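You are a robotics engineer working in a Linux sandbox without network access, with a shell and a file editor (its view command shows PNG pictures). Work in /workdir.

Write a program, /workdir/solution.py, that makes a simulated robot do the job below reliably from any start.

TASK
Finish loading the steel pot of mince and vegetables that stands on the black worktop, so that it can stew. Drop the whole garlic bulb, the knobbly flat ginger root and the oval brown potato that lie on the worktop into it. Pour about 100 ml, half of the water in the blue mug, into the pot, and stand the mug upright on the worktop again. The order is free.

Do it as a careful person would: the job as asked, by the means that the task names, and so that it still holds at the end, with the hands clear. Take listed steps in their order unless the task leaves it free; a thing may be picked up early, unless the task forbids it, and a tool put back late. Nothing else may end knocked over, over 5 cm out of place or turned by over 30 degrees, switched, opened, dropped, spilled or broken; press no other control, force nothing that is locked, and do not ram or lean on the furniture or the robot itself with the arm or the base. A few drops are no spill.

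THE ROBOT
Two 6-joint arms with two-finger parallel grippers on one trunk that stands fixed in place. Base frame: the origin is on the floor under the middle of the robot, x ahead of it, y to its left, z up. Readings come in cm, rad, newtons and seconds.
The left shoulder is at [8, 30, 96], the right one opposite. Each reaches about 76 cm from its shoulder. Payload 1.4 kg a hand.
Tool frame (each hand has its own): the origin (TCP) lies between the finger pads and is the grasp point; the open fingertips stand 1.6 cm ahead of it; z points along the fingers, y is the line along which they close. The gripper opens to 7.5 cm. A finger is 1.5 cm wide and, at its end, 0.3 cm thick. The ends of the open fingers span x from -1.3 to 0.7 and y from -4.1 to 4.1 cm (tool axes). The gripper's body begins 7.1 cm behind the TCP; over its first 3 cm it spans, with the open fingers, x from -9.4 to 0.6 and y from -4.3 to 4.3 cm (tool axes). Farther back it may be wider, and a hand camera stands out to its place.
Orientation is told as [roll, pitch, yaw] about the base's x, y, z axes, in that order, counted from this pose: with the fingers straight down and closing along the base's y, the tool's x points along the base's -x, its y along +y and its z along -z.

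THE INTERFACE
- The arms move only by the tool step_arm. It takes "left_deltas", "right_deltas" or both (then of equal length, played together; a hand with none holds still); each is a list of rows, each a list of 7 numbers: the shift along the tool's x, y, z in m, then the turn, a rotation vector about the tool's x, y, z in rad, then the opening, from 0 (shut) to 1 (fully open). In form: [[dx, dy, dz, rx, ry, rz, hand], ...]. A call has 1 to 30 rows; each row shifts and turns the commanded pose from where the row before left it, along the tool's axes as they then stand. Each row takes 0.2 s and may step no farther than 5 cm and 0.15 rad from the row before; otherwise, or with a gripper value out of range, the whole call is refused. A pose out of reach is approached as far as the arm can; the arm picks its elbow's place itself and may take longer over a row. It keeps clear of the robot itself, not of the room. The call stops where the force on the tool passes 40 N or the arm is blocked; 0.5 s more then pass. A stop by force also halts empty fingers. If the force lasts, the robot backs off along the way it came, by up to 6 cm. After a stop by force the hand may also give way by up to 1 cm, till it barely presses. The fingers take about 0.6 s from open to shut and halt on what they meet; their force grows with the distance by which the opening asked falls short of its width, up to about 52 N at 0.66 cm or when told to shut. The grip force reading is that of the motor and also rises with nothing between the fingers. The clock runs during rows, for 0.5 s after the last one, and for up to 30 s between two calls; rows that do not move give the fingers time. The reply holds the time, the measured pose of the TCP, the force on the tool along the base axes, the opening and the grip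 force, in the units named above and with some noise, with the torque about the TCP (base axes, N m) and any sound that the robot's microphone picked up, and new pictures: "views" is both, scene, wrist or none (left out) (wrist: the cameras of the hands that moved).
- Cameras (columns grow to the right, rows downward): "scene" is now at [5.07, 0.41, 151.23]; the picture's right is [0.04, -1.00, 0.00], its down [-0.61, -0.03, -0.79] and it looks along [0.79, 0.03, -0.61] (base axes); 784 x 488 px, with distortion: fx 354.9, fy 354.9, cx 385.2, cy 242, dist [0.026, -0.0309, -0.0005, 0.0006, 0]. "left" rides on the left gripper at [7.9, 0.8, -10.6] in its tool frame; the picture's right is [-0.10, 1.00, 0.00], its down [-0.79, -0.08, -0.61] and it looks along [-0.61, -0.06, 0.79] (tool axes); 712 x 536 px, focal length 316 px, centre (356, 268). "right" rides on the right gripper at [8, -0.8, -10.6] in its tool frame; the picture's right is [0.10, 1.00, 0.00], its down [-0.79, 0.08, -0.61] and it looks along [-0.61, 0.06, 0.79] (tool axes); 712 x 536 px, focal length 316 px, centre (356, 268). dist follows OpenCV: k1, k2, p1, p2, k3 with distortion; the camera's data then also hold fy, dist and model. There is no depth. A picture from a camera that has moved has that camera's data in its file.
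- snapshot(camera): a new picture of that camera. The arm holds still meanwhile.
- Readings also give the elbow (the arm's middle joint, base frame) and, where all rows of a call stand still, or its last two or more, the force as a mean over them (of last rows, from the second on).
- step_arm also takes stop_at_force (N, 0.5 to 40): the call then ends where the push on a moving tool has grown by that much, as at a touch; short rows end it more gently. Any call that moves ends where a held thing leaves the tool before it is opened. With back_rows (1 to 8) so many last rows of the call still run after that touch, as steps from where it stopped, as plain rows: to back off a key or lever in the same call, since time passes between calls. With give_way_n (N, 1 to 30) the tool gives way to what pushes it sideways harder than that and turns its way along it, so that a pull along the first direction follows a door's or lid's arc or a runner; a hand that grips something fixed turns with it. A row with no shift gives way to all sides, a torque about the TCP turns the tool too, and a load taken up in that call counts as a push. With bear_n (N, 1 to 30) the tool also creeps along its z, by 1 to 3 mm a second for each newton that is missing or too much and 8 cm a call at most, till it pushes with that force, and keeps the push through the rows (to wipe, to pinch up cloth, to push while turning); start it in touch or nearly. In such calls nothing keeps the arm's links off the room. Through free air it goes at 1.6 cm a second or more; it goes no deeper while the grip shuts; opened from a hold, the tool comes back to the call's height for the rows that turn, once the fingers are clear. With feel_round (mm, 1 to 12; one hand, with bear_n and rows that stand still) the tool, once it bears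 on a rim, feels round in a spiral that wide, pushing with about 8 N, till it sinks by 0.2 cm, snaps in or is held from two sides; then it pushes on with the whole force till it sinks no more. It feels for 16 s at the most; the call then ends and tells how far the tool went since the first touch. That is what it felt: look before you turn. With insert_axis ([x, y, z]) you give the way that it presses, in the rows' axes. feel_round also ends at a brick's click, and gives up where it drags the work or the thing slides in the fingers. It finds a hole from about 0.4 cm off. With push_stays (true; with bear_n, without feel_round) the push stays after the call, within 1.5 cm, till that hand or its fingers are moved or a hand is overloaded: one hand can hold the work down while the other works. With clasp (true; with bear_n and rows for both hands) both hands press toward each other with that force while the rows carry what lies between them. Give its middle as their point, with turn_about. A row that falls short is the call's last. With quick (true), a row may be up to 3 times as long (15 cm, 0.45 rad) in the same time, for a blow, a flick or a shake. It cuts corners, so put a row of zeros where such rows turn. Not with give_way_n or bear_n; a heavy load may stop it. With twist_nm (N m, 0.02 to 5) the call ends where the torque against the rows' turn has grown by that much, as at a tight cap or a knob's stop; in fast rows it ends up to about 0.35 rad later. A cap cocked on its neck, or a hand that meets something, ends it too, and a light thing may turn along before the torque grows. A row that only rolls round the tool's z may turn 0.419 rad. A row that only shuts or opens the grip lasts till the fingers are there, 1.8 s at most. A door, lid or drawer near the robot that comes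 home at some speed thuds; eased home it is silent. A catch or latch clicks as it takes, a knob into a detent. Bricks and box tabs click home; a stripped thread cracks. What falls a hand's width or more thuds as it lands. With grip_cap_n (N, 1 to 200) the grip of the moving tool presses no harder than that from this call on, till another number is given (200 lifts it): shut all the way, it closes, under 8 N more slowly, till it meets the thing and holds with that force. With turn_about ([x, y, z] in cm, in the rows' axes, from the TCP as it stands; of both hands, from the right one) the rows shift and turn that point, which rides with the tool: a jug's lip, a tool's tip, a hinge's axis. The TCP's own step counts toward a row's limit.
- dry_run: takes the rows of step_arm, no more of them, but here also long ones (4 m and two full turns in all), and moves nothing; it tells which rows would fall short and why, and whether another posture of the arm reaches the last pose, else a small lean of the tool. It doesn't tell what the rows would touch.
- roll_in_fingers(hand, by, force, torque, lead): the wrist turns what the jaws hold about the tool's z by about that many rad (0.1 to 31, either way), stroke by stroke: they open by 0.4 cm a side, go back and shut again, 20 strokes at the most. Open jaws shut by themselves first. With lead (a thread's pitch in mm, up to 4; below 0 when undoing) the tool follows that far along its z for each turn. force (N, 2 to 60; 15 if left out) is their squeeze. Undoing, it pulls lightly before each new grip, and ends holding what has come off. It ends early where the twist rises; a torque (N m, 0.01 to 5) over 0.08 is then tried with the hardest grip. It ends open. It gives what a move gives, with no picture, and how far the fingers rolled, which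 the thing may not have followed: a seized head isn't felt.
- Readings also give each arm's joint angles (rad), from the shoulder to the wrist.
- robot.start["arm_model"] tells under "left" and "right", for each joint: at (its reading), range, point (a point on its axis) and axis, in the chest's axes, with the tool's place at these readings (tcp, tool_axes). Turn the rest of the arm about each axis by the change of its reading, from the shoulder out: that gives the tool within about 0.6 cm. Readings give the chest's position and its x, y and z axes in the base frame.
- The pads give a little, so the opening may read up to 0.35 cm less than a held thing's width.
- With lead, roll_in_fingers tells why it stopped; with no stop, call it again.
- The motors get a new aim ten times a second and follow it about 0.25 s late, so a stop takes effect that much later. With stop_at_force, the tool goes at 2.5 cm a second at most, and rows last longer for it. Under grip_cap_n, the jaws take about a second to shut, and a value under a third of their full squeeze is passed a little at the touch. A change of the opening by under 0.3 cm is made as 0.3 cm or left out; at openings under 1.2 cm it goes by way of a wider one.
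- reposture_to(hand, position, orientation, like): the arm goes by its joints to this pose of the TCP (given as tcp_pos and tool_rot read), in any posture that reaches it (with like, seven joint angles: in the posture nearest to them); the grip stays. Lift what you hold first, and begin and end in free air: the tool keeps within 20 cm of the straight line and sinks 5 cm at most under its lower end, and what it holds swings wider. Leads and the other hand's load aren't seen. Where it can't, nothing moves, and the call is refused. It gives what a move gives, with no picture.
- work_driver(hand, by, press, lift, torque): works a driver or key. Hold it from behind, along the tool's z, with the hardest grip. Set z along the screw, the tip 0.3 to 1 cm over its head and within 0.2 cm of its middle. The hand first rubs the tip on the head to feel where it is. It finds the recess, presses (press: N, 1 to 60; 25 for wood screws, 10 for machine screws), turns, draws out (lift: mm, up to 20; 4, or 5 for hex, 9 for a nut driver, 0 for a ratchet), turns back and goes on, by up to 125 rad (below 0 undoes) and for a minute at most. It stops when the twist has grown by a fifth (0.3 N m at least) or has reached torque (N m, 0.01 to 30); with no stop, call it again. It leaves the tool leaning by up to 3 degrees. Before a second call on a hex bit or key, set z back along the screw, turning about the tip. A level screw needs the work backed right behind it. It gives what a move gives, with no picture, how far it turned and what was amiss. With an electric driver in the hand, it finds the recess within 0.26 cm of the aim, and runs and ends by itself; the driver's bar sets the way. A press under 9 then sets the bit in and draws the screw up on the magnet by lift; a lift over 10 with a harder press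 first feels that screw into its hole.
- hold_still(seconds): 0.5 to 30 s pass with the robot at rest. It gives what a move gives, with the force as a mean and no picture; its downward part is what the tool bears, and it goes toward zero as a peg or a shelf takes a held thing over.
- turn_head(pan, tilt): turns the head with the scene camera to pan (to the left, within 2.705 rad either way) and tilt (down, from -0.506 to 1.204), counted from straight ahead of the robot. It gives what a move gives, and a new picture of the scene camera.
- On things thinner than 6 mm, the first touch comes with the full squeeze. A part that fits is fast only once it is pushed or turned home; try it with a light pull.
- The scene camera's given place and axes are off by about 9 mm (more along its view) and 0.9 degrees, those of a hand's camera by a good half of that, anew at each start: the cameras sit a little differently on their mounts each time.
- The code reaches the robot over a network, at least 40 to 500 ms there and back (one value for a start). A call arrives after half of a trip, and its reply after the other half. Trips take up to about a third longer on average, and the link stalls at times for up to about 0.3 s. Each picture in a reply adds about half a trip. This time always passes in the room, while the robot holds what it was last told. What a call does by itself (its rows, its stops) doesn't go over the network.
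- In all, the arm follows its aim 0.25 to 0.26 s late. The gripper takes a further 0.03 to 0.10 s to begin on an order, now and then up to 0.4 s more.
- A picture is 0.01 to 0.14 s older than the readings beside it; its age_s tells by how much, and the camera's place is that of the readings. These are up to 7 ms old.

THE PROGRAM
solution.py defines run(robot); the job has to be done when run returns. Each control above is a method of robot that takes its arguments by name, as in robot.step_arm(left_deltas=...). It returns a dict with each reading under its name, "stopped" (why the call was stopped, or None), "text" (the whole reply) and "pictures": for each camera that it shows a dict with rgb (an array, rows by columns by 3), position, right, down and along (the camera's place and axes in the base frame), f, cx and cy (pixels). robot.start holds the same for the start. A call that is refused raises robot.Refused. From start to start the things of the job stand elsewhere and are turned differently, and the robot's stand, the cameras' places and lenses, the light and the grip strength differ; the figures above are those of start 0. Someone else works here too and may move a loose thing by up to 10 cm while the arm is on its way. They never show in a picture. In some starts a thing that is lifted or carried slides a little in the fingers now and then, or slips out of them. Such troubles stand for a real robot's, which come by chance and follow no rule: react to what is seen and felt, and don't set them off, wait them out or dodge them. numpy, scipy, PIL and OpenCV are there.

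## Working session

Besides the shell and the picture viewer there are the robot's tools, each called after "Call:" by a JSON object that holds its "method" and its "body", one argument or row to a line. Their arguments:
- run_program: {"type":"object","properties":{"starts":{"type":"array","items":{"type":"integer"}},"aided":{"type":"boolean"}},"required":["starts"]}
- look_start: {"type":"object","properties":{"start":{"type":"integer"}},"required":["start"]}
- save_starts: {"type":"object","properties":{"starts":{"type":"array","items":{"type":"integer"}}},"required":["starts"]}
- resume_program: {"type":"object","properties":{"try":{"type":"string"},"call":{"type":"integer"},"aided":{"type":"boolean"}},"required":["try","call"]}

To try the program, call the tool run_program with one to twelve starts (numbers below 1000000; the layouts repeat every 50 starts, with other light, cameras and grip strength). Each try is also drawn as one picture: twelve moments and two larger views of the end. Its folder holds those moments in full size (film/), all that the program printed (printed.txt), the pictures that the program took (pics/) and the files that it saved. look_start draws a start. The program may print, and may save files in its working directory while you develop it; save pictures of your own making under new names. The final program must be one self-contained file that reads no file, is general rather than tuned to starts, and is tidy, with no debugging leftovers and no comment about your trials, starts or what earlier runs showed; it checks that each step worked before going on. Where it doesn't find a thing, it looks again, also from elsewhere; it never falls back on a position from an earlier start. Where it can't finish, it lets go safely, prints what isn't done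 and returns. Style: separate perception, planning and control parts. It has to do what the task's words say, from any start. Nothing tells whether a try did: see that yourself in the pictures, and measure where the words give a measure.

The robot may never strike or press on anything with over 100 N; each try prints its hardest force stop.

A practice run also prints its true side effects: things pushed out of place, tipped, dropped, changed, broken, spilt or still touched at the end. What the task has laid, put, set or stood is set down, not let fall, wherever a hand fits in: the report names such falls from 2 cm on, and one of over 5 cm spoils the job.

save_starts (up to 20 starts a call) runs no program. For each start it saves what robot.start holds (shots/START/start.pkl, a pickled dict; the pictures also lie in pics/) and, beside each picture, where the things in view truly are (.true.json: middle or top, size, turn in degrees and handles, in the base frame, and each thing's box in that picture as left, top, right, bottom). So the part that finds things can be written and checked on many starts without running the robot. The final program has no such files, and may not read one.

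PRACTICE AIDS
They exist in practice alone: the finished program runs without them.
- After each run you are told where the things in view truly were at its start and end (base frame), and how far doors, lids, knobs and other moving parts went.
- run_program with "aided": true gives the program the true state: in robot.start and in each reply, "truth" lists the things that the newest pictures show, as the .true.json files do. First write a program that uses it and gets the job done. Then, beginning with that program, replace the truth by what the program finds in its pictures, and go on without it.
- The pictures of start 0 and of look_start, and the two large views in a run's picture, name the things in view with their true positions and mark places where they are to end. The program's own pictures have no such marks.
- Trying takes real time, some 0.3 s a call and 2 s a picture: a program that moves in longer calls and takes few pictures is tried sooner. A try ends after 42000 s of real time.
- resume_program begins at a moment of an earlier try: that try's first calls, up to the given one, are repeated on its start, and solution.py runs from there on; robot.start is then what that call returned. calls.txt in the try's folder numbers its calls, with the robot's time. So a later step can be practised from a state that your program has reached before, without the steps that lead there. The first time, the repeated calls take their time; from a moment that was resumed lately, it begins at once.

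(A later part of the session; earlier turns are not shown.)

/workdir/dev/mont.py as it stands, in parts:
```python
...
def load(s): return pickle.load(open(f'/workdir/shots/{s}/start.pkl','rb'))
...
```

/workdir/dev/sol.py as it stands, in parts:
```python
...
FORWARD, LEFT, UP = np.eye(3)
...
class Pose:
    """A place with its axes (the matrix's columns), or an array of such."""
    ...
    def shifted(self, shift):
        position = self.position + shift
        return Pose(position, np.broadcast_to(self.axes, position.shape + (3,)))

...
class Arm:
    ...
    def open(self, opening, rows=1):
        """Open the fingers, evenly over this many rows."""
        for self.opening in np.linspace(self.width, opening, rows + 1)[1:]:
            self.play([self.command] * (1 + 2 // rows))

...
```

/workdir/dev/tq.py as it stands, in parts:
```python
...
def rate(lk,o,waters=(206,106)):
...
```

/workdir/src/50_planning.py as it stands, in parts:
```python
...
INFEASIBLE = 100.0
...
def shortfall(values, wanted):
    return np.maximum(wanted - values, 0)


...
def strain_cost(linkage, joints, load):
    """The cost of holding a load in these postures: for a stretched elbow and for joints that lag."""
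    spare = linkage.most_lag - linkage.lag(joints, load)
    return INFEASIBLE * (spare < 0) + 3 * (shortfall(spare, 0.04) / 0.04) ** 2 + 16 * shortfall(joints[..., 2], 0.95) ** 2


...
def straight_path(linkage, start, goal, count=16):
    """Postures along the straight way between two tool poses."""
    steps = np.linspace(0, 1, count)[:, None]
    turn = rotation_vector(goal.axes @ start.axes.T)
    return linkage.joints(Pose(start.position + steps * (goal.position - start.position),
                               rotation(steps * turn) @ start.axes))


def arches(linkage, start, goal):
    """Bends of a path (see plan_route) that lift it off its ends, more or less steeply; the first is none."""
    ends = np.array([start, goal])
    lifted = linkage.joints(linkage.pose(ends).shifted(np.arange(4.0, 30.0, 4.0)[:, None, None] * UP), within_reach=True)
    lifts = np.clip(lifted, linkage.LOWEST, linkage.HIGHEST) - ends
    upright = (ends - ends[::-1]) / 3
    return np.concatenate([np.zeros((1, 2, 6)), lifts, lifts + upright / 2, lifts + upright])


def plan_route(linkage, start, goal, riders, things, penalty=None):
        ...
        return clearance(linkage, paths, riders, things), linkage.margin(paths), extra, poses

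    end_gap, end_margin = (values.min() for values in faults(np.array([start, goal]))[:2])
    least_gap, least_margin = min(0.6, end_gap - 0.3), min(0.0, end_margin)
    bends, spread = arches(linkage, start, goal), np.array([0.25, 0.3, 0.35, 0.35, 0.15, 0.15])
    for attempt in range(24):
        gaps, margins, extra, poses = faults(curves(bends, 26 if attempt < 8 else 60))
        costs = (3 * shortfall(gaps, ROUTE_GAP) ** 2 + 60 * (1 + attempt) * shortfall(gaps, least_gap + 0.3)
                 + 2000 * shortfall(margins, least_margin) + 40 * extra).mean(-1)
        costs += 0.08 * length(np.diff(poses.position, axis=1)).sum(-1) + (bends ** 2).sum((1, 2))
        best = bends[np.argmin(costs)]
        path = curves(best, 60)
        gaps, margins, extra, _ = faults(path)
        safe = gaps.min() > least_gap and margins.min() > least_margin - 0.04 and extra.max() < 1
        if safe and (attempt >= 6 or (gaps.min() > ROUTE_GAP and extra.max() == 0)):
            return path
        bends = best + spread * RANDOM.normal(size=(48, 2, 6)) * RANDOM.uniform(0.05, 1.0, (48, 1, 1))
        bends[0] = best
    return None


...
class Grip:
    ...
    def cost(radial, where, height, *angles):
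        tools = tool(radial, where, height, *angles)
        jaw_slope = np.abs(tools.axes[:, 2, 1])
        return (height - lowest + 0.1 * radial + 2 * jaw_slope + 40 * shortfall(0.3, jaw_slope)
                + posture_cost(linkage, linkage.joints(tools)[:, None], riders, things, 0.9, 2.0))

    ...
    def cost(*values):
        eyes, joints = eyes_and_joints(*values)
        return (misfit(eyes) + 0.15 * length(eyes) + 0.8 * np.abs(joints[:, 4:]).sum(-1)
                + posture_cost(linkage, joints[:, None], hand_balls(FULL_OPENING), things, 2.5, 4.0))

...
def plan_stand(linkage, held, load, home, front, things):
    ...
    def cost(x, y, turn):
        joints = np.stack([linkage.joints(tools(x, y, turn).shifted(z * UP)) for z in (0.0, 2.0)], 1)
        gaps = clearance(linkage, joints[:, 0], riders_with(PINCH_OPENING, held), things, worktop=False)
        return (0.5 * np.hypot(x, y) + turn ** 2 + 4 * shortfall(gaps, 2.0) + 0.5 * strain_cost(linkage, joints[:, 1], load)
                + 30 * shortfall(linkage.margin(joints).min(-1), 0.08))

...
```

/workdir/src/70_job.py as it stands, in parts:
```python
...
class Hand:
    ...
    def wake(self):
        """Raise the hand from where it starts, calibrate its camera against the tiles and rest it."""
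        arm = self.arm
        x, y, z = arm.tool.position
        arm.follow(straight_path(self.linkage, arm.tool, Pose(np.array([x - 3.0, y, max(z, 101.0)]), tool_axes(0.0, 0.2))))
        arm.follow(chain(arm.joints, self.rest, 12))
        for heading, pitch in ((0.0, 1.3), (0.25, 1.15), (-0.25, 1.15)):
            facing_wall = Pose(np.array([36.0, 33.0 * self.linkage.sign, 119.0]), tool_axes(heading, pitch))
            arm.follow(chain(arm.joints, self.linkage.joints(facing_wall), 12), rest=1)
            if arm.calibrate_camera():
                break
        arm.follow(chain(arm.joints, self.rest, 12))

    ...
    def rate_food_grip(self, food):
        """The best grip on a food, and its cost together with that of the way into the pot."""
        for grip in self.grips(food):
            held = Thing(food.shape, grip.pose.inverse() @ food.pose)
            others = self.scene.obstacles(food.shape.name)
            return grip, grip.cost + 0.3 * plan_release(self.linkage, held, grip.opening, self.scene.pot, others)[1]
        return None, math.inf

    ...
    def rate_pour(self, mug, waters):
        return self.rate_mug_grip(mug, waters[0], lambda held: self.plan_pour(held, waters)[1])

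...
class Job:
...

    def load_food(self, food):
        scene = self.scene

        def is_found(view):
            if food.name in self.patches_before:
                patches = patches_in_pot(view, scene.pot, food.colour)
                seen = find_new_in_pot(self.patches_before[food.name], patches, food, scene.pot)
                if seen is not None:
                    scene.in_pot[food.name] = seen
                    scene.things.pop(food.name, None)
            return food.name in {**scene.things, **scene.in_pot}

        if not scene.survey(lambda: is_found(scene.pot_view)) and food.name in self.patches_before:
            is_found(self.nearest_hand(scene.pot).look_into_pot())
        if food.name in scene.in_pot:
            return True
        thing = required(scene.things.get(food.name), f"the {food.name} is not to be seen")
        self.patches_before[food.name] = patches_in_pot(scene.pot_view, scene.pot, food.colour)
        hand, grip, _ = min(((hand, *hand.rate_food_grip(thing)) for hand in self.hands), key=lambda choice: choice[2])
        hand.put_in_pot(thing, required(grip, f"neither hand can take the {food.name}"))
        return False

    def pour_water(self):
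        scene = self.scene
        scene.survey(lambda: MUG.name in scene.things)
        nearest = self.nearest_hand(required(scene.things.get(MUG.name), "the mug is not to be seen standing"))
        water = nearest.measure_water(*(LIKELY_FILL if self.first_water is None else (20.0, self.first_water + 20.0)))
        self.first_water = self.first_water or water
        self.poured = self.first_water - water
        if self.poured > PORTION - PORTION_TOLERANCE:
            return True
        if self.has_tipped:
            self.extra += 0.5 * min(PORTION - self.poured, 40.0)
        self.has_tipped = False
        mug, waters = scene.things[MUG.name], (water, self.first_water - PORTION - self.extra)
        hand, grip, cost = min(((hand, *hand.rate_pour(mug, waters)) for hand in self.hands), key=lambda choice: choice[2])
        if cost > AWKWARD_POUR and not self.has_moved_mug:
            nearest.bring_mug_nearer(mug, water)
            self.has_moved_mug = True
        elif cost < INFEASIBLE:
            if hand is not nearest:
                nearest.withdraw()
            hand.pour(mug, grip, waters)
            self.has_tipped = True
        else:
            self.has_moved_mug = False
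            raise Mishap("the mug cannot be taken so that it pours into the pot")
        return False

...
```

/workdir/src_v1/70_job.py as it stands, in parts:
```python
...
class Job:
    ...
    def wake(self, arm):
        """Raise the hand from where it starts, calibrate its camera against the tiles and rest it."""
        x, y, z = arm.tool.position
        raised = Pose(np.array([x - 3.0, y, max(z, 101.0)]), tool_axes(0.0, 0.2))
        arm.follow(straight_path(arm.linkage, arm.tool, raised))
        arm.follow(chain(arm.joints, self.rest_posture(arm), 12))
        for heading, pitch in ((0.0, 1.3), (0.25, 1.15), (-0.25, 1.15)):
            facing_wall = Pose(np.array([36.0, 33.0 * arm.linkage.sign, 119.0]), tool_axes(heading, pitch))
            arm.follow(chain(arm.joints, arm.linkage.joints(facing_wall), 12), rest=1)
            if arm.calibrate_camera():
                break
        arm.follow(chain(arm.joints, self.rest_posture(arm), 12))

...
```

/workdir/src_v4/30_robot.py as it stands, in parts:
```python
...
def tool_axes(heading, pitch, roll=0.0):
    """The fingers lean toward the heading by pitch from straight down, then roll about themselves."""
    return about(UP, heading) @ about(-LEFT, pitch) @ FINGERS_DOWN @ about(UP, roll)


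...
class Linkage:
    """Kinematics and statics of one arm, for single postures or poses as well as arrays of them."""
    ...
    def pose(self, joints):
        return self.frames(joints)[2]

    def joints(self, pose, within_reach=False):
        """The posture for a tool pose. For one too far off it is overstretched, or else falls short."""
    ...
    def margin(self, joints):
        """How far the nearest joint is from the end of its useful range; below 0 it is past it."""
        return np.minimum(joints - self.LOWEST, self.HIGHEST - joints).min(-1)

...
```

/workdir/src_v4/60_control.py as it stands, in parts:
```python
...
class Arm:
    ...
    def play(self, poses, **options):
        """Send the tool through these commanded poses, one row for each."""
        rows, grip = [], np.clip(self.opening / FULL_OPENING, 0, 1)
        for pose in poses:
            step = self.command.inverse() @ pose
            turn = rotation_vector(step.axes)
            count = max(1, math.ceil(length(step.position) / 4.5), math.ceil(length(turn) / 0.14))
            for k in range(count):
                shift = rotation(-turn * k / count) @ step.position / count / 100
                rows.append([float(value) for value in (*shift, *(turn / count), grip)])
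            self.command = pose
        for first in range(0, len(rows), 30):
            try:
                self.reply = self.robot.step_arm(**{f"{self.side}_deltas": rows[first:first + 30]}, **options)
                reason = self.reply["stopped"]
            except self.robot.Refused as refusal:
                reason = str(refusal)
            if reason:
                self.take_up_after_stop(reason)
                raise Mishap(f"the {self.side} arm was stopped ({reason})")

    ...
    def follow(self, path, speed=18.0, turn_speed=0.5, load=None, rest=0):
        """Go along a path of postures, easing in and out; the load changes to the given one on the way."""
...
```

```bash
cd /workdir; sed -n '/ginger root is not where/,/garlic bulb is 3.2/p' runs/018_start112/dbg.txt | cut -c1-230 | head -70; grep -B14 'ginger root is not where' runs/018_start112/dbg.txt | cut -c1-230
```

```text
[35|90s] MISHAP the ginger root is not where it was
[36|92s]   go l [ 34.9  33.  121. ] err [ 7.88 -9.04  9.96] dq [-27.1  15.3 -34.5  10.6  10.2  18.5] lead [-1.5  1.5 -1.5 -1.5  1.5  1.5] w 5.09
[37|93s]   go l [ 35.   32.8 121.2] err [ 8.02 -9.22 10.18] dq [-27.4  15.6 -35.2  10.7  10.1  18.3] lead [-0.7  0.7 -0.7 -0.7  0.7  0.7] w 5.09
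[38|94s]   go l [ 35.2  32.3 121.5] err [ 8.24 -9.73 10.51] dq [-28.8  16.  -36.3  10.8  11.   18.8] lead [-0.3  0.3 -0.3 -0.3  0.3  0.3] w 5.09
[39|95s]   go l [ 35.5  31.7 122. ] err [  8.54 -10.34  11.02] dq [-30.2  16.6 -37.8  10.8  11.4  19.5] lead [-0.1  0.1 -0.1 -0.1  0.1  0.1] w 5.09
[40|96s]   go l [ 35.8  31.  122.5] err [  8.8  -11.01  11.51] dq [-31.9  17.  -39.   10.8  12.4  20.2] lead [-0.1  0.1 -0.1 -0.1  0.1  0.1] w 5.09
[40|96s] MISHAP the left arm cannot get back to its rest
[41|96s]   go l [ 36.1  30.3 123.1] err [  9.09 -11.69  12.08] dq [-33.4  17.6 -40.6  10.8  13.   20.8] lead [-0.  0. -0. -0.  0.  0.] w 5.09
[42|97s]   go l [ 36.4  29.6 123.7] err [  9.37 -12.39  12.66] dq [-35.4  18.  -41.9  10.5  14.5  21.7] lead [-0.  0. -0. -0.  0.  0.] w 5.09
[43|98s]   go l [ 36.5  29.2 124. ] err [  9.55 -12.76  13.03] dq [-36.2  18.6 -43.3  10.7  14.8  22.2] lead [-0.  0. -0. -0.  0.  0.] w 5.09
[44|99s]   go l [ 36.6  28.6 124.4] err [  9.64 -13.4   13.44] dq [-37.5  18.8 -44.2  10.6  15.2  22.6] lead [-0.  0. -0. -0.  0.  0.] w 5.09
[45|100s]   go l [ 36.7  28.  125.1] err [  9.72 -14.03  14.12] dq [-39.4  19.2 -45.8  10.7  16.7  23.4] lead [-0.  0. -0. -0.  0.  0.] w 5.09
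[45|100s] MISHAP the left arm cannot get back to its rest
[46|101s]   go l [ 36.9  27.2 125.7] err [  9.93 -14.82  14.72] dq [-41.2  20.2 -48.1  11.1  17.6  24. ] lead [-0.  0. -0. -0.  0.  0.] w 5.09
[47|102s]   go l [ 36.8  26.5 126.2] err [  9.82 -15.53  15.18] dq [-43.1  20.1 -48.7  10.8  18.8  24.1] lead [-0.  0. -0. -0.  0.  0.] w 5.09
[48|103s]   go l [ 37.   25.7 126.9] err [  9.97 -16.31  15.9 ] dq [-44.9  20.9 -50.8  10.9  19.7  24.8] lead [-0.  0. -0. -0.  0.  0.] w 5.09
[49|104s]   go l [ 37.   25.  127.4] err [ 10.02 -17.    16.36] dq [-47.   21.1 -51.5  10.4  21.6  25.4] lead [-0.  0. -0. -0.  0.  0.] w 5.09
[50|105s]   go l [ 37.   24.3 127.9] err [ 10.03 -17.73  16.87] dq [-48.7  21.5 -52.7  10.3  22.5  25.7] lead [-0.  0. -0. -0.  0.  0.] w 5.09
[50|105s] MISHAP the left arm cannot get back to its rest
[51|106s]   go l [ 37.   23.4 128.5] err [  9.97 -18.57  17.54] dq [-50.9  22.3 -55.   10.8  24.2  26.6] lead [-0.  0. -0. -0.  0.  0.] w 5.09
[52|106s]   go l [ 36.8  22.7 129.3] err [  9.85 -19.27  18.3 ] dq [-53.   22.8 -56.8  10.7  25.6  26.5] lead [-0.  0. -0. -0.  0.  0.] w 5.09
[53|108s]   go l [ 36.7  22.  129.8] err [  9.69 -20.04  18.82] dq [-55.2  23.  -57.7  10.4  27.4  27.3] lead [-0.  0. -0. -0.  0.  0.] w 5.09
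[54|109s]   go l [ 36.5  21.2 130.4] err [  9.5  -20.81  19.44] dq [-57.3  23.5 -59.4  10.5  28.7  27.4] lead [-0.  0. -0. -0.  0.  0.] w 5.09
[55|110s]   go l [ 36.3  20.5 130.8] err [  9.27 -21.5   19.84] dq [-59.4  24.1 -60.9  11.   30.6  28.2] lead [-0.  0. -0. -0.  0.  0.] w 5.09
[55|110s] MISHAP the left arm cannot get back to its rest
[56|110s]   go l [ 35.6  19.1 131.9] err [  8.6  -22.94  20.94] dq [-64.2  24.1 -62.1  10.1  34.3  28.4] lead [-0.  0. -0. -0.  0.  0.] w 5.09
[57|111s]   go l [ 35.   17.4 133.1] err [  8.03 -24.56  22.11] dq [-69.   26.4 -67.4  11.3  38.1  28.9] lead [-0.  0. -0. -0.  0.  0.] w 5.09
[58|112s]   go l [ 33.7  15.3 134.5] err [  6.7  -26.68  23.46] dq [-76.7  26.9 -69.3  10.3  44.5  29.2] lead [-0.  0. -0. -0.  0.  0.] w 5.09
[59|113s]   go l [ 31.5  12.  137.1] err [  4.54 -29.98  26.11] dq [-88.3  29.4 -74.9   7.7  54.6  29.1] lead [-0.  0. -0. -0.  0.  0.] w 5.09
[60|115s] STOPPED stopped in row 4 (right hand): the arm was blocked; the commanded pose is now the measured one
[60|115s] MISHAP the left arm was stopped (stopped in row 4 (right hand): the arm was blocked; the commanded pose is now the measured one)
[61|120s]   go l [ 27.   41.6 110.9] err [ 0.05 -0.37 -0.11] dq [-1.  -0.7  0.8 -0.5  0.5  1. ] lead [0. 0. 0. 0. 0. 0.] w 5.09
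[62|121s] survey {'pot': (56.2, -0.1, 90), 'mug': (54.8, -30.5, -84), 'oil bo': (69.1, -32.0, 0), 'ginger': (44.9, -15.2, -1), 'garlic': (42.7, 11.9, 0)} in pot {'potato': (54.1, -2.5)}
[63|129s]   go l [39.  14.6 99.2] err [-0.02 -0.4  -0.1 ] dq [-0.6  0.4 -0.1 -0.2  0.1  0.6] lead [0. 0. 0. 0. 0. 0.] w 7.51
[64|130s]   learn l rot [-0.  -0.2  0.2] sd [0.3 0.3 0.2] off [ 1.1 -0.6 -0.6 -4.9 -2.2 -0.5] base [0. 0. 0.]
[64|130s] MISHAP the garlic bulb is 3.2 cm from where it was
[22|56s] shut 6.5 28.0
[23|58s]   go r [ 43.  -32.9  96. ] err [-0.53  0.05 -0.79] dq [ 0.1  0.5  0.9  0.3 -0.2  0.1] lead [ 0.1  0.1  0.1 -0.1 -0.1 -0.2] w 6.5
[24|63s]   go r [ 47.7 -15.4 110.8] err [-0.24 -0.02 -0.45] dq [ 0.   0.   0.7  0.3  0.1 -0.3] lead [ 0.1  0.   0.1 -0.  -0.1 -0.1] w 6.5
[26|69s]   go r [52.5 -3.2 98.1] err [-0.49 -0.07 -0.51] dq [ 0.1 -0.8  2.4 -0.6  0.3  0. ] lead [ 0.  0.  0. -0. -0. -0.] w 6.5
[27|70s]   go r [52.6 -3.2 98.4] err [-0.39 -0.   -0.25] dq [ 0.1 -0.1  0.5  0.5  0.2 -0.2] lead [-0.1  0.6 -1.6  0.4 -0.2 -0. ] w 6.5
[28|72s] opened at [-3.57 -3.06  6.43] w 7.49
[29|78s]   go r [ 27.4 -43.9 111.1] err [-0.17 -0.03  0.12] dq [-0.4 -0.3 -0.   0.1  0.3  0.2] lead [-0.   0.2 -0.7  0.2 -0.1 -0. ] w 7.49
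[30|79s] patch potato 52.4375
[30|79s] survey {'pot': (56.2, -0.1, 90), 'mug': (54.7, -30.5, -84), 'oil bo': (69.1, -32.0, 0), 'ginger': (44.8, -15.2, -1), 'garlic': (42.6, 11.9, 0)} in pot {'potato': (54.1, -2.5)}
[31|82s] survey {'pot': (56.2, -0.1, 90), 'mug': (54.8, -30.5, -84), 'oil bo': (69.1, -32.0, 0), 'ginger': (44.9, -15.2, -1), 'garlic': (42.7, 11.9, 0)} in pot {'potato': (54.1, -2.5)}
[32|87s]   go l [ 35.6  31.1 118.4] err [-0.61 46.3  19.53] dq [ 61.1 -49.6  18.5  21.2 -24.1 -38.8] lead [0. 0. 0. 0. 0. 0.] w 5.09
[33|88s]   go l [ 35.8  27.  118.3] err [-0.34 42.21 19.45] dq [ 52.6 -53.   24.1  16.1 -20.6 -29.6] lead [-3.4  3.4 -3.4 -3.4  3.4  3.4] w 5.09
[34|90s]   go l [ 35.8  27.  118.3] err [-0.35 42.17 19.45] dq [ 52.5 -53.   24.1  16.1 -20.5 -29.6] lead [-3.4  3.4 -3.4 -3.4  3.4  3.4] w 5.09
[35|90s]   learn l rot [-0.8  0.4 -0. ] sd [0.2 0.3 0.3] off [ 0.9 -0.6 -0.6 -4.9 -2.2 -0.5] base [0. 0. 0.]
[35|90s] MISHAP the ginger root is not where it was
```

```bash
cd /workdir; for s in 107 108 109 110 111 112; do echo == $s; grep 'water\|waited 3\|tipped\|pour rating' runs/018_start$s/dbg.txt | cut -c1-150; done; grep -B6 -A12 MISHAP runs/018_start110/dbg.txt | cut -c1-200
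```

```text
== 107
[58|173s] water 203 depth 3.62
[58|173s] pour rating right 3.5 wrist offset 1.6
[74|217s] tipped to 39.0 is 39.7 lip [-3.42 -1.64 16.43] dir 140.8 lip angle 143.2 q [ 40.3  38.6  44.   41.7 -45.6   7.4]
[76|226s] tipped to 58.9 is 58.6 lip [-3.42 -1.64 16.43] dir 140.8 lip angle 143.2 q [ 44.9  31.1  71.5   0.8 -56.6  32.8]
[78|231s] tipped to 62.9 is 62.9 lip [-3.42 -1.64 16.43] dir 140.8 lip angle 143.2 q [ 45.6  31.   74.9  -9.  -58.6  39.7]
[80|236s] waited 3.0 tilt [np.float64(63.0)] 62
[81|241s] tipped to 39.0 is 39.9 lip [-3.42 -1.64 16.43] dir 140.8 lip angle 143.2 q [ 40.3  39.7  41.7  43.5 -46.    6.9]
[97|280s] water 108 depth 6.1
== 108
[70|182s] water 206 depth 3.54
[70|182s] pour rating right 3.7 wrist offset 0.8
[86|223s] tipped to 38.3 is 39.3 lip [-3.38 -3.05 16.41] dir 285.3 lip angle 112.3 q [31.  45.5 32.5 48.6 45.1 -5.4]
[88|231s] tipped to 58.3 is 57.9 lip [-3.38 -3.05 16.41] dir 285.3 lip angle 112.3 q [ 26.5  37.3  60.5   7.2  56.4 -29.4]
[90|236s] tipped to 62.4 is 62.3 lip [-3.38 -3.05 16.41] dir 285.3 lip angle 112.3 q [ 25.8  36.2  65.8  -4.1  58.3 -36.1]
[93|241s] waited 3.0 tilt [np.float64(62.3)] 61
[94|246s] tipped to 38.3 is 39.3 lip [-3.38 -3.05 16.41] dir 285.3 lip angle 112.3 q [31.  45.8 32.  49.9 45.4 -4.9]
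[111|283s] water 114 depth 5.94
== 109
[72|210s] water 206 depth 3.54
[72|210s] pour rating right 3.8 wrist offset 0.9
[72|210s] pour rating left 8.2 wrist offset -1.5
[87|250s] tipped to 38.3 is 38.9 lip [-4.23 -2.41 16.17] dir 145.2 lip angle -114.9 q [ 43.2  37.9  47.7  33.7 -43.8   9.7]
[91|260s] tipped to 58.3 is 57.9 lip [-4.23 -2.41 16.17] dir 145.2 lip angle -114.9 q [ 47.8  31.8  73.2  -6.9 -53.8  35.2]
[93|265s] tipped to 62.4 is 61.8 lip [-4.23 -2.41 16.17] dir 145.2 lip angle -114.9 q [ 48.4  31.5  76.3 -15.3 -54.5  41.7]
[95|270s] waited 3.0 tilt [np.float64(62.4)] 62
[96|275s] tipped to 38.3 is 39.4 lip [-4.23 -2.41 16.17] dir 145.2 lip angle -114.9 q [ 43.3  37.9  47.8  33.8 -44.8   9.7]
[111|313s] water 112 depth 5.98
== 110
[74|183s] water 205 depth 3.58
[74|183s] pour rating right 2.8 wrist offset 0.2
[91|222s] tipped to 38.7 is 40.0 lip [-1.79 -0.99 16.32] dir 286.0 lip angle -106.0 q [ 33.   44.8  33.   46.3  39.3 -16.7]
[93|230s] tipped to 58.6 is 58.6 lip [-1.79 -0.99 16.32] dir 286.0 lip angle -106.0 q [ 28.5  35.8  62.    7.6  50.5 -38.2]
[95|234s] tipped to 62.6 is 63.0 lip [-1.79 -0.99 16.32] dir 286.0 lip angle -106.0 q [ 27.6  34.9  66.9  -2.   52.5 -44.4]
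[97|239s] waited 3.0 tilt [np.float64(62.9)] 63
[98|243s] tipped to 38.7 is 39.6 lip [-1.79 -0.99 16.32] dir 286.0 lip angle -106.0 q [ 33.   44.6  34.   46.6  39.5 -16.1]
[115|278s] water 104 depth 6.18
== 111
[71|194s] water 205 depth 3.58
[71|194s] pour rating right 3.3 wrist offset 0.5
[86|237s] tipped to 38.7 is 39.3 lip [-4.26 -3.11 16.33] dir 277.2 lip angle 95.3 q [31.3 42.2 34.8 50.  39.7 -6.2]
[88|246s] tipped to 58.6 is 58.0 lip [-4.26 -3.11 16.33] dir 277.2 lip angle 95.3 q [ 26.7  32.   65.8   8.8  51.8 -26.4]
[90|251s] tipped to 62.6 is 62.1 lip [-4.26 -3.11 16.33] dir 277.2 lip angle 95.3 q [ 25.7  30.8  71.1  -1.   53.7 -31.7]
[92|256s] waited 3.0 tilt [np.float64(62.7)] 62
[93|260s] tipped to 38.7 is 39.5 lip [-4.26 -3.11 16.33] dir 277.2 lip angle 95.3 q [31.2 43.9 33.  51.  40.6 -5.8]
[109|301s] water 117 depth 5.86
== 112
[87|189s] water 205 depth 3.58
[87|189s] pour rating right 3.5 wrist offset 1.6
[105|232s] tipped to 38.7 is 39.6 lip [-2.7  -1.45 16.71] dir 133.0 lip angle 176.9 q [ 39.5  34.4  50.5  38.7 -48.3   6.5]
[107|240s] tipped to 58.6 is 58.3 lip [-2.7  -1.45 16.71] dir 133.0 lip angle 176.9 q [ 44.1  30.1  72.1   0.6 -59.6  33.4]
[109|245s] tipped to 62.6 is 62.4 lip [-2.7  -1.45 16.71] dir 133.0 lip angle 176.9 q [ 44.7  29.8  75.9  -9.5 -61.2  41. ]
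[112|251s] waited 3.0 tilt [np.float64(62.9)] 63
[113|255s] tipped to 38.7 is 39.8 lip [-2.7  -1.45 16.71] dir 133.0 lip angle 176.9 q [ 39.4  35.5  49.2  39.3 -48.9   6.1]
[129|291s] water 104 depth 6.18
[30|76s]   go l [ 39.9 -10.5  94. ] err [0.13 0.06 0.2 ] dq [ 0.1  0.1 -0.6  0.4  0.1  0.1] lead [0. 0. 0. 0. 0. 0.] w 5.1
[31|77s]   go l [ 39.9 -10.5  93.9] err [0.12 0.04 0.1 ] dq [ 0.1  0.1 -0.4  0.2  0.1  0.1] lead [-0.1 -0.1  0.4 -0.3 -0.1 -0.1] w 5.1
[31|77s] reached ginger root left q [-56.2  47.   49.5  61.6  28.1  49.5] cost 2.42 width 2.7 pitch 35.0
[32|80s] shut 2.22 26.0
[33|82s]   go l [ 39.3 -10.4  95.6] err [-0.13  0.17 -0.42] dq [ 0.1  0.1  0.6  0.  -0.5 -0.2] lead [-0.1 -0.1  0.3 -0.3 -0.1 -0. ] w 2.22
[34|85s] STOPPED stopped in row 7 (left hand): the held thing left the tool; the commanded pose is now the measured one
[34|85s] MISHAP the left arm was stopped (stopped in row 7 (left hand): the held thing left the tool; the commanded pose is now the measured one)
[38|89s] opened at [-15.69 -17.73  12.84] w 5.1
[39|90s]   go l [ 39.6 -12.2 104.9] err [ 0.06 -0.03  0.05] dq [ 0.   0.1 -0.2 -0.   0.  -0. ] lead [0. 0. 0. 0. 0. 0.] w 5.1
[40|96s]   go l [ 27.7  42.4 110.6] err [ 0.01 -0.04 -0.12] dq [-0.2 -0.3  0.5 -0.4  0.3  0.2] lead [0. 0. 0. 0. 0. 0.] w 5.1
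[41|98s] patch ginger root 0.0
[41|98s] survey {'pot': (55.3, 5.5, 90), 'mug': (53.7, -30.2, -30), 'oil bo': (68.7, -26.8, 0), 'ginger': (41.5, -11.3, -29), 'garlic': (41.2, 17.7, 0)} in pot {'potato': (53.3, 5.9)}
[42|106s]   go l [36.8 -9.6 98.8] err [ 0.02 -0.02  0.12] dq [ 0.1 -0.2  0.1 -0.2 -0.3 -0. ] lead [0. 0. 0. 0. 0. 0.] w 7.5
[43|107s]   learn l rot [0.6 0.3 0.4] sd [0.3 0.3 0.3] off [-0.6  0.5  0.2 -1.9  0.9 -0.8] base [ 0.64  0.35 -0.2 ]
[43|107s]   learn l pos [-0.24 -0.35  0.31] off [-0.7  0.6  0.  -1.8  0.9 -0.8] base [0.5  0.24 0.03]
[44|109s]   go l [ 39.2 -10.3  96.2] err [ 0.07 -0.   -0.  ] dq [ 0.   0.   0.1 -0.2  0.2  0.1] lead [0. 0. 0. 0. 0. 0.] w 7.5
[45|110s]   learn l rot [0.2 0.3 0. ] sd [0.3 0.3 0.4] off [-0.7  0.7  0.1 -1.7  0.8 -0.7] base [0.51 0.24 0.06]
[45|110s]   learn l pos [ 0.01 -0.01  0.28] off [-0.6  0.6  0.  -1.7  0.8 -0.7] base [0.52 0.23 0.22]
[46|112s]   go l [ 41.5 -11.1  93.9] err [0.03 0.11 0.15] dq [ 0.   0.1 -0.7  1.   0.3  0.5] lead [0. 0. 0. 0. 0. 0.] w 7.5
```

```bash
cd /workdir; python3 - <<'E'
import pickle,numpy as np
np.set_printoptions(suppress=True,precision=3,linewidth=200)
st,c=pickle.load(open('runs/018_start112/calls.pkl','rb'))
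for i in (31,32,33,35,59):
    n,k,r=c[i]; rows=np.array(k.get('left_deltas',k.get('right_deltas')))
    print(i+1,n,list(k),len(rows),'|',r['text'][:700].replace('\n',' / '),'\n',[x for x in r if x not in('text',)][:30] if i==31 else '')
    if i==31: print(rows)
E
sed -n 30,35p runs/018_start112/calls.txt | cut -c1-250
```

```text
32 step_arm ['left_deltas'] 30 | clock: 87.3 / left_tcp_pos: [33.83, 31.48, 117.01] / left_tool_rot: [0.049, -0.599, 0.304] / left_force: [-3.4, 1.4, -4.5] / left_wrist_torque: [-0.02, -0.05, -0.09] / left_width: 5.09 / left_finger_force: 0.2 / left_joint angles: [0.044, -0.066, 0.0, 1.129, 1.522, 1.81, 0.295] / left_elbow: [6.21, 29.98, 122.3] / left hand out of reach, approached as far as the arm can: row 10 (row 10: joint 4 at its end (1 is at the shoulder); short by 1.1 cm and 0.017 rad) / right_tcp_pos: [27.11, -42.62, 111.73] / right_tool_rot: [-0.068, -0.642, -0.412] / right_force: [0.7, 0.2, 1.7] / right_wrist_torque: [0.0, -0.05, 0.04] / right_width: 7.49 / right_finger_force: 0.1 / right_joint angles: [-0.522, -0.384, 0.0, 1.649, 1.232, 1.573, - 
 ['stopped', 'clock', 'left_tcp_pos', 'left_tool_rot', 'left_force', 'left_wrist_torque', 'left_width', 'left_finger_force', 'left_joint angles', 'left_elbow', 'left hand out of reach, approached as far as the arm can', 'right_tcp_pos', 'right_tool_rot', 'right_force', 'right_wrist_torque', 'right_width', 'right_finger_force', 'right_joint angles', 'right_elbow', "left joints allow a turn about the tool's z of", 'chest position', 'chest axes', 'head pan, tilt', 'truth', 'pictures']
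[[-0.005 -0.005 -0.002  0.001 -0.003  0.     0.68 ]
 [-0.006 -0.004 -0.004 -0.002 -0.006  0.008  0.68 ]
 [-0.007 -0.005 -0.005 -0.002 -0.007  0.01   0.68 ]
 [-0.008 -0.007 -0.005 -0.001 -0.009  0.013  0.68 ]
 [-0.009 -0.009 -0.006  0.001 -0.011  0.016  0.68 ]
 [-0.009 -0.013 -0.007  0.004 -0.014  0.02   0.68 ]
 [-0.009 -0.017 -0.007  0.009 -0.016  0.025  0.68 ]
 [-0.008 -0.022 -0.007  0.015 -0.018  0.028  0.68 ]
 [-0.007 -0.026 -0.006  0.021 -0.019  0.031  0.68 ]
 [-0.004 -0.03  -0.005  0.027 -0.019  0.032  0.68 ]
 [-0.002 -0.034 -0.004  0.032 -0.018  0.033  0.68 ]
 [ 0.001 -0.036 -0.003  0.035 -0.017  0.032  0.68 ]
 [ 0.002 -0.04  -0.001  0.04  -0.023  0.027  0.68 ]
 [ 0.007 -0.039  0.001  0.035 -0.013  0.028  0.68 ]
 [ 0.01  -0.039  0.002  0.032 -0.011  0.025  0.68 ]
 [ 0.012 -0.038  0.005  0.028 -0.01   0.022  0.68 ]
 [ 0.014 -0.036  0.007  0.022 -0.009  0.019  0.68 ]
 [ 0.015 -0.033  0.009  0.017 -0.008  0.015  0.68 ]
 [ 0.015 -0.03   0.011  0.011 -0.008  0.012  0.68 ]
 [ 0.015 -0.025  0.013  0.006 -0.007  0.009  0.68 ]
 [ 0.014 -0.021  0.013  0.002 -0.007  0.006  0.68 ]
 [ 0.013 -0.017  0.013 -0.002 -0.006  0.004  0.68 ]
 [ 0.011 -0.013  0.013 -0.004 -0.005  0.003  0.68 ]
 [ 0.009 -0.01   0.012 -0.005 -0.004  0.002  0.68 ]
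 [ 0.008 -0.008  0.01  -0.005 -0.004  0.001  0.68 ]
 [ 0.006 -0.006  0.009 -0.005 -0.003  0.001  0.68 ]
 [ 0.005 -0.004  0.007 -0.004 -0.002  0.     0.68 ]
 [ 0.004 -0.003  0.006 -0.004 -0.002  0.     0.68 ]
 [ 0.004 -0.003  0.006 -0.004 -0.002  0.     0.68 ]
 [ 0.     0.     0.     0.     0.     0.     0.68 ]]
33 step_arm ['left_deltas'] 2 | clock: 88.4 / left_tcp_pos: [34.24, 27.63, 116.79] / left_tool_rot: [-0.04, -0.669, 0.37] / left_force: [0.2, -0.1, 1.8] / left_wrist_torque: [0.02, 0.05, -0.03] / left_width: 5.09 / left_finger_force: 0.0 / left_joint angles: [0.192, -0.126, 0.0, 1.227, 1.433, 1.871, 0.454] / left_elbow: [4.7, 30.21, 122.21] / right_tcp_pos: [27.11, -42.63, 111.73] / right_tool_rot: [-0.068, -0.642, -0.412] / right_force: [0.8, -0.1, 1.5] / right_wrist_torque: [-0.01, 0.01, 0.01] / right_width: 7.49 / right_finger_force: 0.0 / right_joint angles: [-0.522, -0.386, 0.0, 1.649, 1.232, 1.573, -0.087] / right_elbow: [-0.9, -26.09, 120.5] / left joints allow a turn about the tool's z of: [2.618, -1.571] / chest position: [-0.01, 0.01, 96.02] / chest  
 
34 step_arm ['left_deltas'] 2 | clock: 89.5 / left_tcp_pos: [34.23, 27.6, 116.79] / left_tool_rot: [-0.04, -0.669, 0.37] / left_force: [2.1, 0.4, 2.7] / left_mean force: [1.87, 0.07, 2.35] / left_wrist_torque: [0.03, 0.08, -0.08] / left_width: 5.09 / left_finger_force: 0.0 / left_joint angles: [0.194, -0.126, 0.0, 1.227, 1.435, 1.873, 0.454] / left_elbow: [4.7, 30.31, 122.19] / right_tcp_pos: [27.11, -42.63, 111.73] / right_tool_rot: [-0.068, -0.642, -0.412] / right_force: [1.9, -0.1, 0.3] / right_mean force: [1.02, 0.58, 1.17] / right_wrist_torque: [0.02, -0.04, 0.02] / right_width: 7.49 / right_finger_force: 0.0 / right_joint angles: [-0.522, -0.386, 0.0, 1.649, 1.232, 1.573, -0.087] / right_elbow: [-0.9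, -26.09, 120.5] / left joints allow a turn about the t 
 
36 step_arm ['left_deltas'] 20 | clock: 91.9 / left_tcp_pos: [33.29, 33.03, 119.43] / left_tool_rot: [-0.039, -0.67, 0.428] / left_force: [0.7, 0.0, 0.8] / left_wrist_torque: [-0.02, 0.06, 0.03] / left_width: 5.09 / left_finger_force: 0.0 / left_joint angles: [-0.037, -0.094, 0.0, 1.065, 1.527, 1.775, 0.311] / left_elbow: [5.52, 30.01, 122.3] / left hand out of reach, approached as far as the arm can: row 2 (row 2: joint 4 at its end (1 is at the shoulder); short by 3.0 cm and 0.017 rad) / right_tcp_pos: [27.11, -42.63, 111.73] / right_tool_rot: [-0.068, -0.642, -0.412] / right_force: [1.0, 0.9, 1.3] / right_wrist_torque: [-0.06, -0.03, 0.02] / right_width: 7.49 / right_finger_force: 0.1 / right_joint angles: [-0.522, -0.386, 0.0, 1.649, 1.232, 1.573, -0. 
 
60 step_arm ['left_deltas'] 28 | clock: 114.7 / left_tcp_pos: [26.72, 7.24, 136.8] / left_tool_rot: [-0.496, -1.457, 0.414] / left_force: [-0.1, 0.1, 1.3] / left_wrist_torque: [0.01, 0.0, -0.04] / left_width: 5.09 / left_finger_force: 0.1 / left_joint angles: [1.353, 0.075, 0.0, 0.602, 1.218, 2.824, 0.363] / left_elbow: [6.9, 26.12, 122.29] / left hand out of reach, approached as far as the arm can: row 3 (row 3: the arm would meet the robot's body; short by 2.7 cm and 0.07 rad) / right_tcp_pos: [27.1, -42.61, 111.7] / right_tool_rot: [-0.068, -0.641, -0.41] / right_force: [0.2, -0.5, 0.2] / right_wrist_torque: [-0.01, 0.04, 0.01] / right_width: 7.49 / right_finger_force: 0.1 / right_joint angles: [-0.522, -0.386, 0.0, 1.651, 1.232, 1.573, -0.089] / right_e 
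 
30 78.7 s turn_head
31 81.7 s turn_head
32 87.3 s step_arm
33 88.4 s step_arm
34 89.5 s step_arm
35 90.3 s step_arm
```

```bash
cd /workdir; python3 - <<'E'
import pickle,glob,numpy as np
for f in sorted(glob.glob('runs/01[1-8]*/calls.pkl')):
    st,c=pickle.load(open(f,'rb')); keys=set(); n=0
    for i,(nm,k,r) in enumerate(c):
        for key in r:
            if 'reach' in key:
                n+=1
                if n<4: print(f[5:-10],i+1,len(k.get('left_deltas',k.get('right_deltas',[]))),'rows',r[key])
            elif not key.startswith(('left_','right_','chest','head','truth','pict','clock','stopped','text')) and 'allow a turn' not in key: keys.add(key)
    if keys: print(f,keys)
E
```

```text
runs/014_start106/calls.pkl {'heard'}
018_start112 32 30 rows row 10 (row 10: joint 4 at its end (1 is at the shoulder); short by 1.1 cm and 0.017 rad)
018_start112 36 20 rows row 2 (row 2: joint 4 at its end (1 is at the shoulder); short by 3.0 cm and 0.017 rad)
018_start112 37 12 rows row 1 (row 1: joint 4 at its end (1 is at the shoulder); short by 3.0 cm and 0.035 rad)
runs/018_start112/calls.pkl {'stops so far', 'the left forearm leant on something, up to 15 N'}
```

```bash
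cd /workdir; python3 - <<'E'
import pickle,numpy as np
st,c=pickle.load(open('runs/018_start112/calls.pkl','rb'))
print([(j['range']) for j in st['arm_model']['left']['joints']] if 'joints' in st['arm_model']['left'] else st['arm_model']['left'])
E
grep -n 'LOWEST\|HIGHEST\|margin(' src/*.py | cut -c1-170
```

```text
{'at': [0.00332, 0.13614, 0.0, 2.06647, 0.95033, 1.56573, -0.00681], 'range': [[-2.58309, 3.01942], [-1.53589, 2.05949], [0.0, 0.0], [0.03491, 3.05433], [-1.53589, 1.53589], [0.03491, 3.10669], [-2.05949, 2.05949]], 'point': [[6.0, 30.0, -4.09], [8.0, 29.99, 0.0], [8.0, 29.99, 0.0], [11.58, 29.98, 26.16], [34.9, 29.9, 16.53], [38.76, 29.89, 9.08], [34.77, 29.89, 5.6]], 'axis': [[0.0, 0.0, -1.0], [0.0034, 1.0, 0.0], [0.0, 0.0, 0.0], [0.0034, 1.0, 0.0], [0.0034, 1.0, 0.0], [0.9999, -0.0034, -0.0114], [0.0115, 0.0049, 0.9999]], 'slides': [False, False, False, False, False, False, False], 'tcp': [30.22, 29.87, -7.45], 'tool_axes': [[-0.9999, 0.0102, 0.0114], [0.0101, 0.9999, -0.0051], [-0.0115, -0.0049, -0.9999]]}
src/30_robot.py:38:    LOWEST = np.array([-1.5, -1.3, 0.52, -1.5, -1.5, -2.0])
src/30_robot.py:39:    HIGHEST = np.array([1.5, 1.75, 2.95, 1.5, 1.5, 2.0])
src/30_robot.py:89:            bend = np.maximum(bend, self.LOWEST[2] - self.ELBOW_CRANK + 0.05)
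src/30_robot.py:94:    def margin(self, joints):
src/30_robot.py:96:        return np.minimum(joints - self.LOWEST, self.HIGHEST - joints).min(-1)
src/50_planning.py:83:    margins = linkage.margin(joints).min(-1)
src/50_planning.py:103:    lifts = np.clip(lifted, linkage.LOWEST, linkage.HIGHEST) - ends
src/50_planning.py:121:        return clearance(linkage, paths, riders, things), linkage.margin(paths), extra, poses
src/50_planning.py:166:    margins = linkage.margin(joints).min(-1)
src/50_planning.py:379:                + 30 * shortfall(linkage.margin(joints).min(-1), 0.08))
src/60_control.py:133:        if self.linkage.margin(path[-1]) < -0.15:
src/70_job.py:116:                route = chain(arm.joints, np.clip(back, Linkage.LOWEST, Linkage.HIGHEST), 6)
```

```bash
cd /workdir; python3 - <<'E'
def sub(p,*pairs):
    s=open(p).read()
    for a,b in pairs:
        assert s.count(a)==1,(p,a,s.count(a)); s=s.replace(a,b)
    open(p,'w').write(s)
sub('src/30_robot.py',('''        return np.minimum(joints - self.LOWEST, self.HIGHEST - joints).min(-1)
''','''        read = joints - self.offsets
        return np.minimum(read - self.LOWEST, self.HIGHEST - read).min(-1)

    def clipped(self, joints):
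        return np.clip(joints - self.offsets, self.LOWEST + 0.05, self.HIGHEST - 0.05) + self.offsets
'''))
sub('src/50_planning.py',('''    lifted = linkage.joints(linkage.pose(ends).shifted(np.arange(4.0, 30.0, 4.0)[:, None, None] * UP), within_reach=True)
    lifts = np.clip(lifted, linkage.LOWEST, linkage.HIGHEST) - ends
''','''    lifted = linkage.pose(ends).shifted(np.arange(4.0, 30.0, 4.0)[:, None, None] * UP)
    lifts = linkage.clipped(linkage.joints(lifted, within_reach=True)) - ends
'''),('''                 + 2000 * shortfall(margins, least_margin) + 40 * extra).mean(-1)''',
'''                 + 15 * shortfall(margins, 0.1) + 2000 * shortfall(margins, least_margin) + 40 * extra).mean(-1)'''),
('margins.min() > least_margin - 0.04','margins.min() > least_margin - 0.02'),
('''    return INFEASIBLE * (spare < 0) + 3 * (shortfall(spare, 0.04) / 0.04) ** 2 + 16 * shortfall(joints[..., 2], 0.95) ** 2
''','''    return (INFEASIBLE * (spare < 0) + 3 * (shortfall(spare, 0.04) / 0.04) ** 2
            + 16 * shortfall(joints[..., 2], 0.95) ** 2)
'''),('''        return (0.5 * np.hypot(x, y) + turn ** 2 + 4 * shortfall(gaps, 2.0) + 0.5 * strain_cost(linkage, joints[:, 1], load)
                + 30 * shortfall(linkage.margin(joints).min(-1), 0.08))''',
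'''        return (0.5 * np.hypot(x, y) + turn ** 2 + 4 * shortfall(gaps, 2.0)
                + 0.5 * strain_cost(linkage, joints[:, 1], load) + 30 * shortfall(linkage.margin(joints).min(-1), 0.08))'''))
sub('src/60_control.py',('''                reason = self.reply["stopped"]
''','''                notes = [str(note) for name, note in self.reply.items() if "out of reach" in name]
                reason = self.reply["stopped"] or "; ".join(notes)
'''))
sub('src/70_job.py',('np.clip(back, Linkage.LOWEST, Linkage.HIGHEST)','self.linkage.clipped(back)'),
('''        arm.follow(straight_path(self.linkage, arm.tool, Pose(np.array([x - 3.0, y, max(z, 101.0)]), tool_axes(0.0, 0.2))))
''','''        raised = Pose(np.array([x - 3.0, y, max(z, 101.0)]), tool_axes(0.0, 0.2))
        arm.follow(straight_path(self.linkage, arm.tool, raised))
'''),('''        hand, grip, cost = min(((hand, *hand.rate_pour(mug, waters)) for hand in self.hands), key=lambda choice: choice[2])
''','''        hand, grip, cost = self.best_hand(lambda hand: hand.rate_pour(mug, waters))
'''),('''        hand, grip, _ = min(((hand, *hand.rate_food_grip(thing)) for hand in self.hands), key=lambda choice: choice[2])
''','''        hand, grip, _ = self.best_hand(lambda hand: hand.rate_food_grip(thing))
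'''),('''    def load_food(self, food):''','''    def best_hand(self, rate):
        """The hand for which rate gives the cheapest grip, with that grip and its cost."""
        return min(((hand, *rate(hand)) for hand in self.hands), key=lambda choice: choice[2])

    def load_food(self, food):'''))
E
sed -n 432p src/40_perception.py; grep -n 'mount\|learn' runs/018_start112/dbg.txt | head -12 | cut -c1-200; grep '  go' runs/018_start112/dbg.txt | head -10 | cut -c1-180
```

```text
    placings = [(*best_placing(view, image, [standing(shape, spot, yaw) for yaw in yaws], (1.6, 1.6, 0), 0.4, 0.4), odds)
4:[4|9s]   learn r rot [ 4.5  2.3 -0.9] sd [0.2 0.3 0.4] off [-0.1  0.2  0.2  1.9  0.4 -4.1] base [0. 0. 0.]
5:[4|9s] mount True [  7.51  -0.36 -10.51]
10:[9|22s]   learn l rot [ 1.1 -6.1 -1. ] sd [0.2 0.3 0.3] off [-0.2 -0.6 -0.6 -5.  -0.9 -0.2] base [0. 0. 0.]
11:[9|22s] mount True [  7.81   1.37 -10.97]
15:[13|34s]   learn r rot [0.7 0.  0.1] sd [0.3 0.3 0.3] off [-0.5  0.2  0.2  1.9  1.  -3.8] base [0. 0. 0.]
21:[17|47s]   learn r rot [ 0.1 -0.1  0.1] sd [0.3 0.3 0.3] off [-0.5  0.2  0.2  1.9  1.1 -3.8] base [0. 0. 0.]
22:[17|47s]   learn r pos [ 0.73 -2.22 -0.23] off [-0.6  0.5  0.2  1.6  1.1 -3.7] base [ 0.53 -1.88 -0.09]
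24:[19|50s]   learn r rot [ 0.1  0.1 -0. ] sd [0.3 0.3 0.3] off [-0.6  0.5  0.3  1.6  1.1 -3.7] base [ 0.54 -1.88 -0.08]
25:[19|50s]   learn r pos [ 0.05 -0.04  0.06] off [-0.6  0.5  0.2  1.6  1.1 -3.7] base [ 0.57 -1.9  -0.03]
42:[35|90s]   learn l rot [-0.8  0.4 -0. ] sd [0.2 0.3 0.3] off [ 0.9 -0.6 -0.6 -4.9 -2.2 -0.5] base [0. 0. 0.]
77:[64|130s]   learn l rot [-0.  -0.2  0.2] sd [0.3 0.3 0.2] off [ 1.1 -0.6 -0.6 -4.9 -2.2 -0.5] base [0. 0. 0.]
83:[68|144s]   learn l rot [0.1 0.  0.2] sd [0.3 0.3 0.2] off [ 1.1 -0.6 -0.6 -4.9 -2.  -0.4] base [0. 0. 0.]
[1|2s]   go r [ 27.6 -30.  101. ] err [-0.07  0.01  0.03] dq [-0.1  0.  -0.1  0.2  0.1 -0.2] lead [0. 0. 0. 0. 0. 0.] w 7.51
[2|5s]   go r [ 26.8 -41.9 111. ] err [-0.16  0.06  0.  ] dq [-0.2 -0.3  0.1  0.2  0.3  0.6] lead [0. 0. 0. 0. 0. 0.] w 7.51
[3|8s]   go r [ 35.9 -32.9 119. ] err [-0.09  0.08  0.04] dq [ 0.1 -0.1 -0.1  0.3  0.   0.1] lead [0. 0. 0. 0. 0. 0.] w 7.51
[5|13s]   go r [ 27.  -42.2 110.9] err [-0.02 -0.18 -0.09] dq [-0.4  0.2  0.  -0.   0.2  0.7] lead [0. 0. 0. 0. 0. 0.] w 7.51
[6|15s]   go l [ 27.2  29.9 100.7] err [ 0.04  0.02 -0.31] dq [ 0.  -0.   0.7 -0.7 -0.  -0.2] lead [0. 0. 0. 0. 0. 0.] w 7.51
[7|17s]   go l [ 26.9  42.  111. ] err [-0.05 -0.02 -0.01] dq [-0.2 -0.5  0.5 -0.5  0.4  0.4] lead [0. 0. 0. 0. 0. 0.] w 7.51
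[8|21s]   go l [ 35.7  33.  119. ] err [-0.29 -0.05 -0.04] dq [-0.  -0.7  0.4  0.2 -0.  -0.4] lead [0. 0. 0. 0. 0. 0.] w 7.51
[10|26s]   go l [ 27.   42.  110.8] err [ 0.03 -0.   -0.23] dq [ 0.1 -0.1  0.6 -0.4 -0.1  0.6] lead [0. 0. 0. 0. 0. 0.] w 7.51
[12|34s]   go r [ 42.3 -31.6 101.1] err [-0.15  0.06 -0.03] dq [-0.1  0.1 -0.1  0.5  0.3  0.2] lead [0. 0. 0. 0. 0. 0.] w 7.51
[14|39s]   go r [ 27.1 -42.  111. ] err [ 0.07 -0.03 -0.03] dq [-0.1  0.1  0.1 -0.2  0.3  0.1] lead [0. 0. 0. 0. 0. 0.] w 7.51
```

```bash
cd /workdir; for d in runs/01[38]_*; do echo -n "${d#runs/} "; for a in r l; do echo -n " | $a first $(grep "learn $a pos" $d/dbg.txt | head -1 | sed 's/.*pos \(\[[^]]*\]\).*/\1/') last $(grep "learn $a pos" $d/dbg.txt | tail -1 | sed 's/.*base//')"; done; echo " $(grep -c 'cm from where' $d/dbg.txt)"; done; python3 - <<'E'
import pickle,glob,re,json
# head's error: first survey against the truth
for f in sorted(glob.glob('runs/01[38]_*/calls.pkl')):
    st,c=pickle.load(open(f,'rb')); l=[x for x in open(f[:-9]+'dbg.txt') if 'survey' in x][0]
    s=eval(l[l.index('{'):l.index('} in')+1]); t=st['truth']; t=t.get('things',t) if isinstance(t,dict) else t; T={x['name']:x['centre'] for x in t}
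    print(f[5:-10],*[(k,round(s[k][0]-T[n][0],1),round(s[k][1]-T[n][1],1)) for k,n in (('pot','steel pot'),('garlic','garlic bulb'),('ginger','ginger root'),('potato','potato')) if n in T and k in s])
E
```

```text
013_start100  | r first [ 1.07 -0.07 -0.3 ] last  [ 0.74 -0.01 -0.11] | l first [-0.18  0.28 -0.38] last  [-0.99  0.42  0.42] 0
013_start101  | r first [-0.77  0.63 -0.  ] last  [-0.68  0.3  -0.29] | l first [ 0.22  0.64 -0.79] last  [-1.03  0.73  0.58] 0
013_start102  | r first [ 2.14 -1.33 -0.42] last  [ 2.01 -1.32 -0.04] | l first [ 1.24 -0.47 -0.48] last  [ 0.31 -0.19  0.59] 1
013_start103  | r first [-0.09  1.27  0.1 ] last  [-0.38  1.35 -0.33] | l first [ 1.2   1.57 -0.51] last  [0.37 1.49 0.47] 1
013_start104  | r first [ 1.32  0.41 -0.11] last  [0.95 0.13 0.08] | l first [ 0.24  0.56 -0.24] last  [-0.58  0.77  0.54] 0
013_start105  | r first [ 0.01  0.09 -0.16] last  [-0.16  0.05 -0.17] | l first [ 0.25  0.3  -0.45] last  [-0.53  0.38  0.37] 0
018_start107  | r first [ 1.52 -0.23 -0.07] last  [ 1.15 -0.26  0.06] | l first [ 0.41 -0.05 -0.56] last  [-0.51  0.15  0.73] 0
018_start108  | r first [ 1.43 -0.13 -0.2 ] last  [ 1.38 -0.38  0.29] | l first [ 1.81  0.19 -0.29] last  [0.7  0.47 0.95] 1
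018_start109  | r first [ 0.86  0.97 -0.15] last  [ 0.37  0.89 -0.12] | l first [ 0.95  0.87 -0.47] last  [-0.56  0.46  0.44] 1
018_start110  | r first [ 1.4  -0.59 -0.42] last  [ 1.22 -0.59  0.24] | l first [ 1.03  0.2  -0.84] last  [-0.03  0.43  0.77] 0
018_start111  | r first [ 0.34  0.14 -0.12] last  [ 0.21  0.11 -0.17] | l first [ 0.19  0.49 -0.46] last  [-0.65  0.61  0.72] 0
018_start112  | r first [ 0.73 -2.22 -0.23] last  [ 0.57 -1.84  0.04] | l first [-2.79 -1.69  0.  ] last  [-2.43 -1.29  0.02] 2Traceback (most recent call last):
  File "<stdin>", line 5, in <module>
KeyError: 'centre'
```

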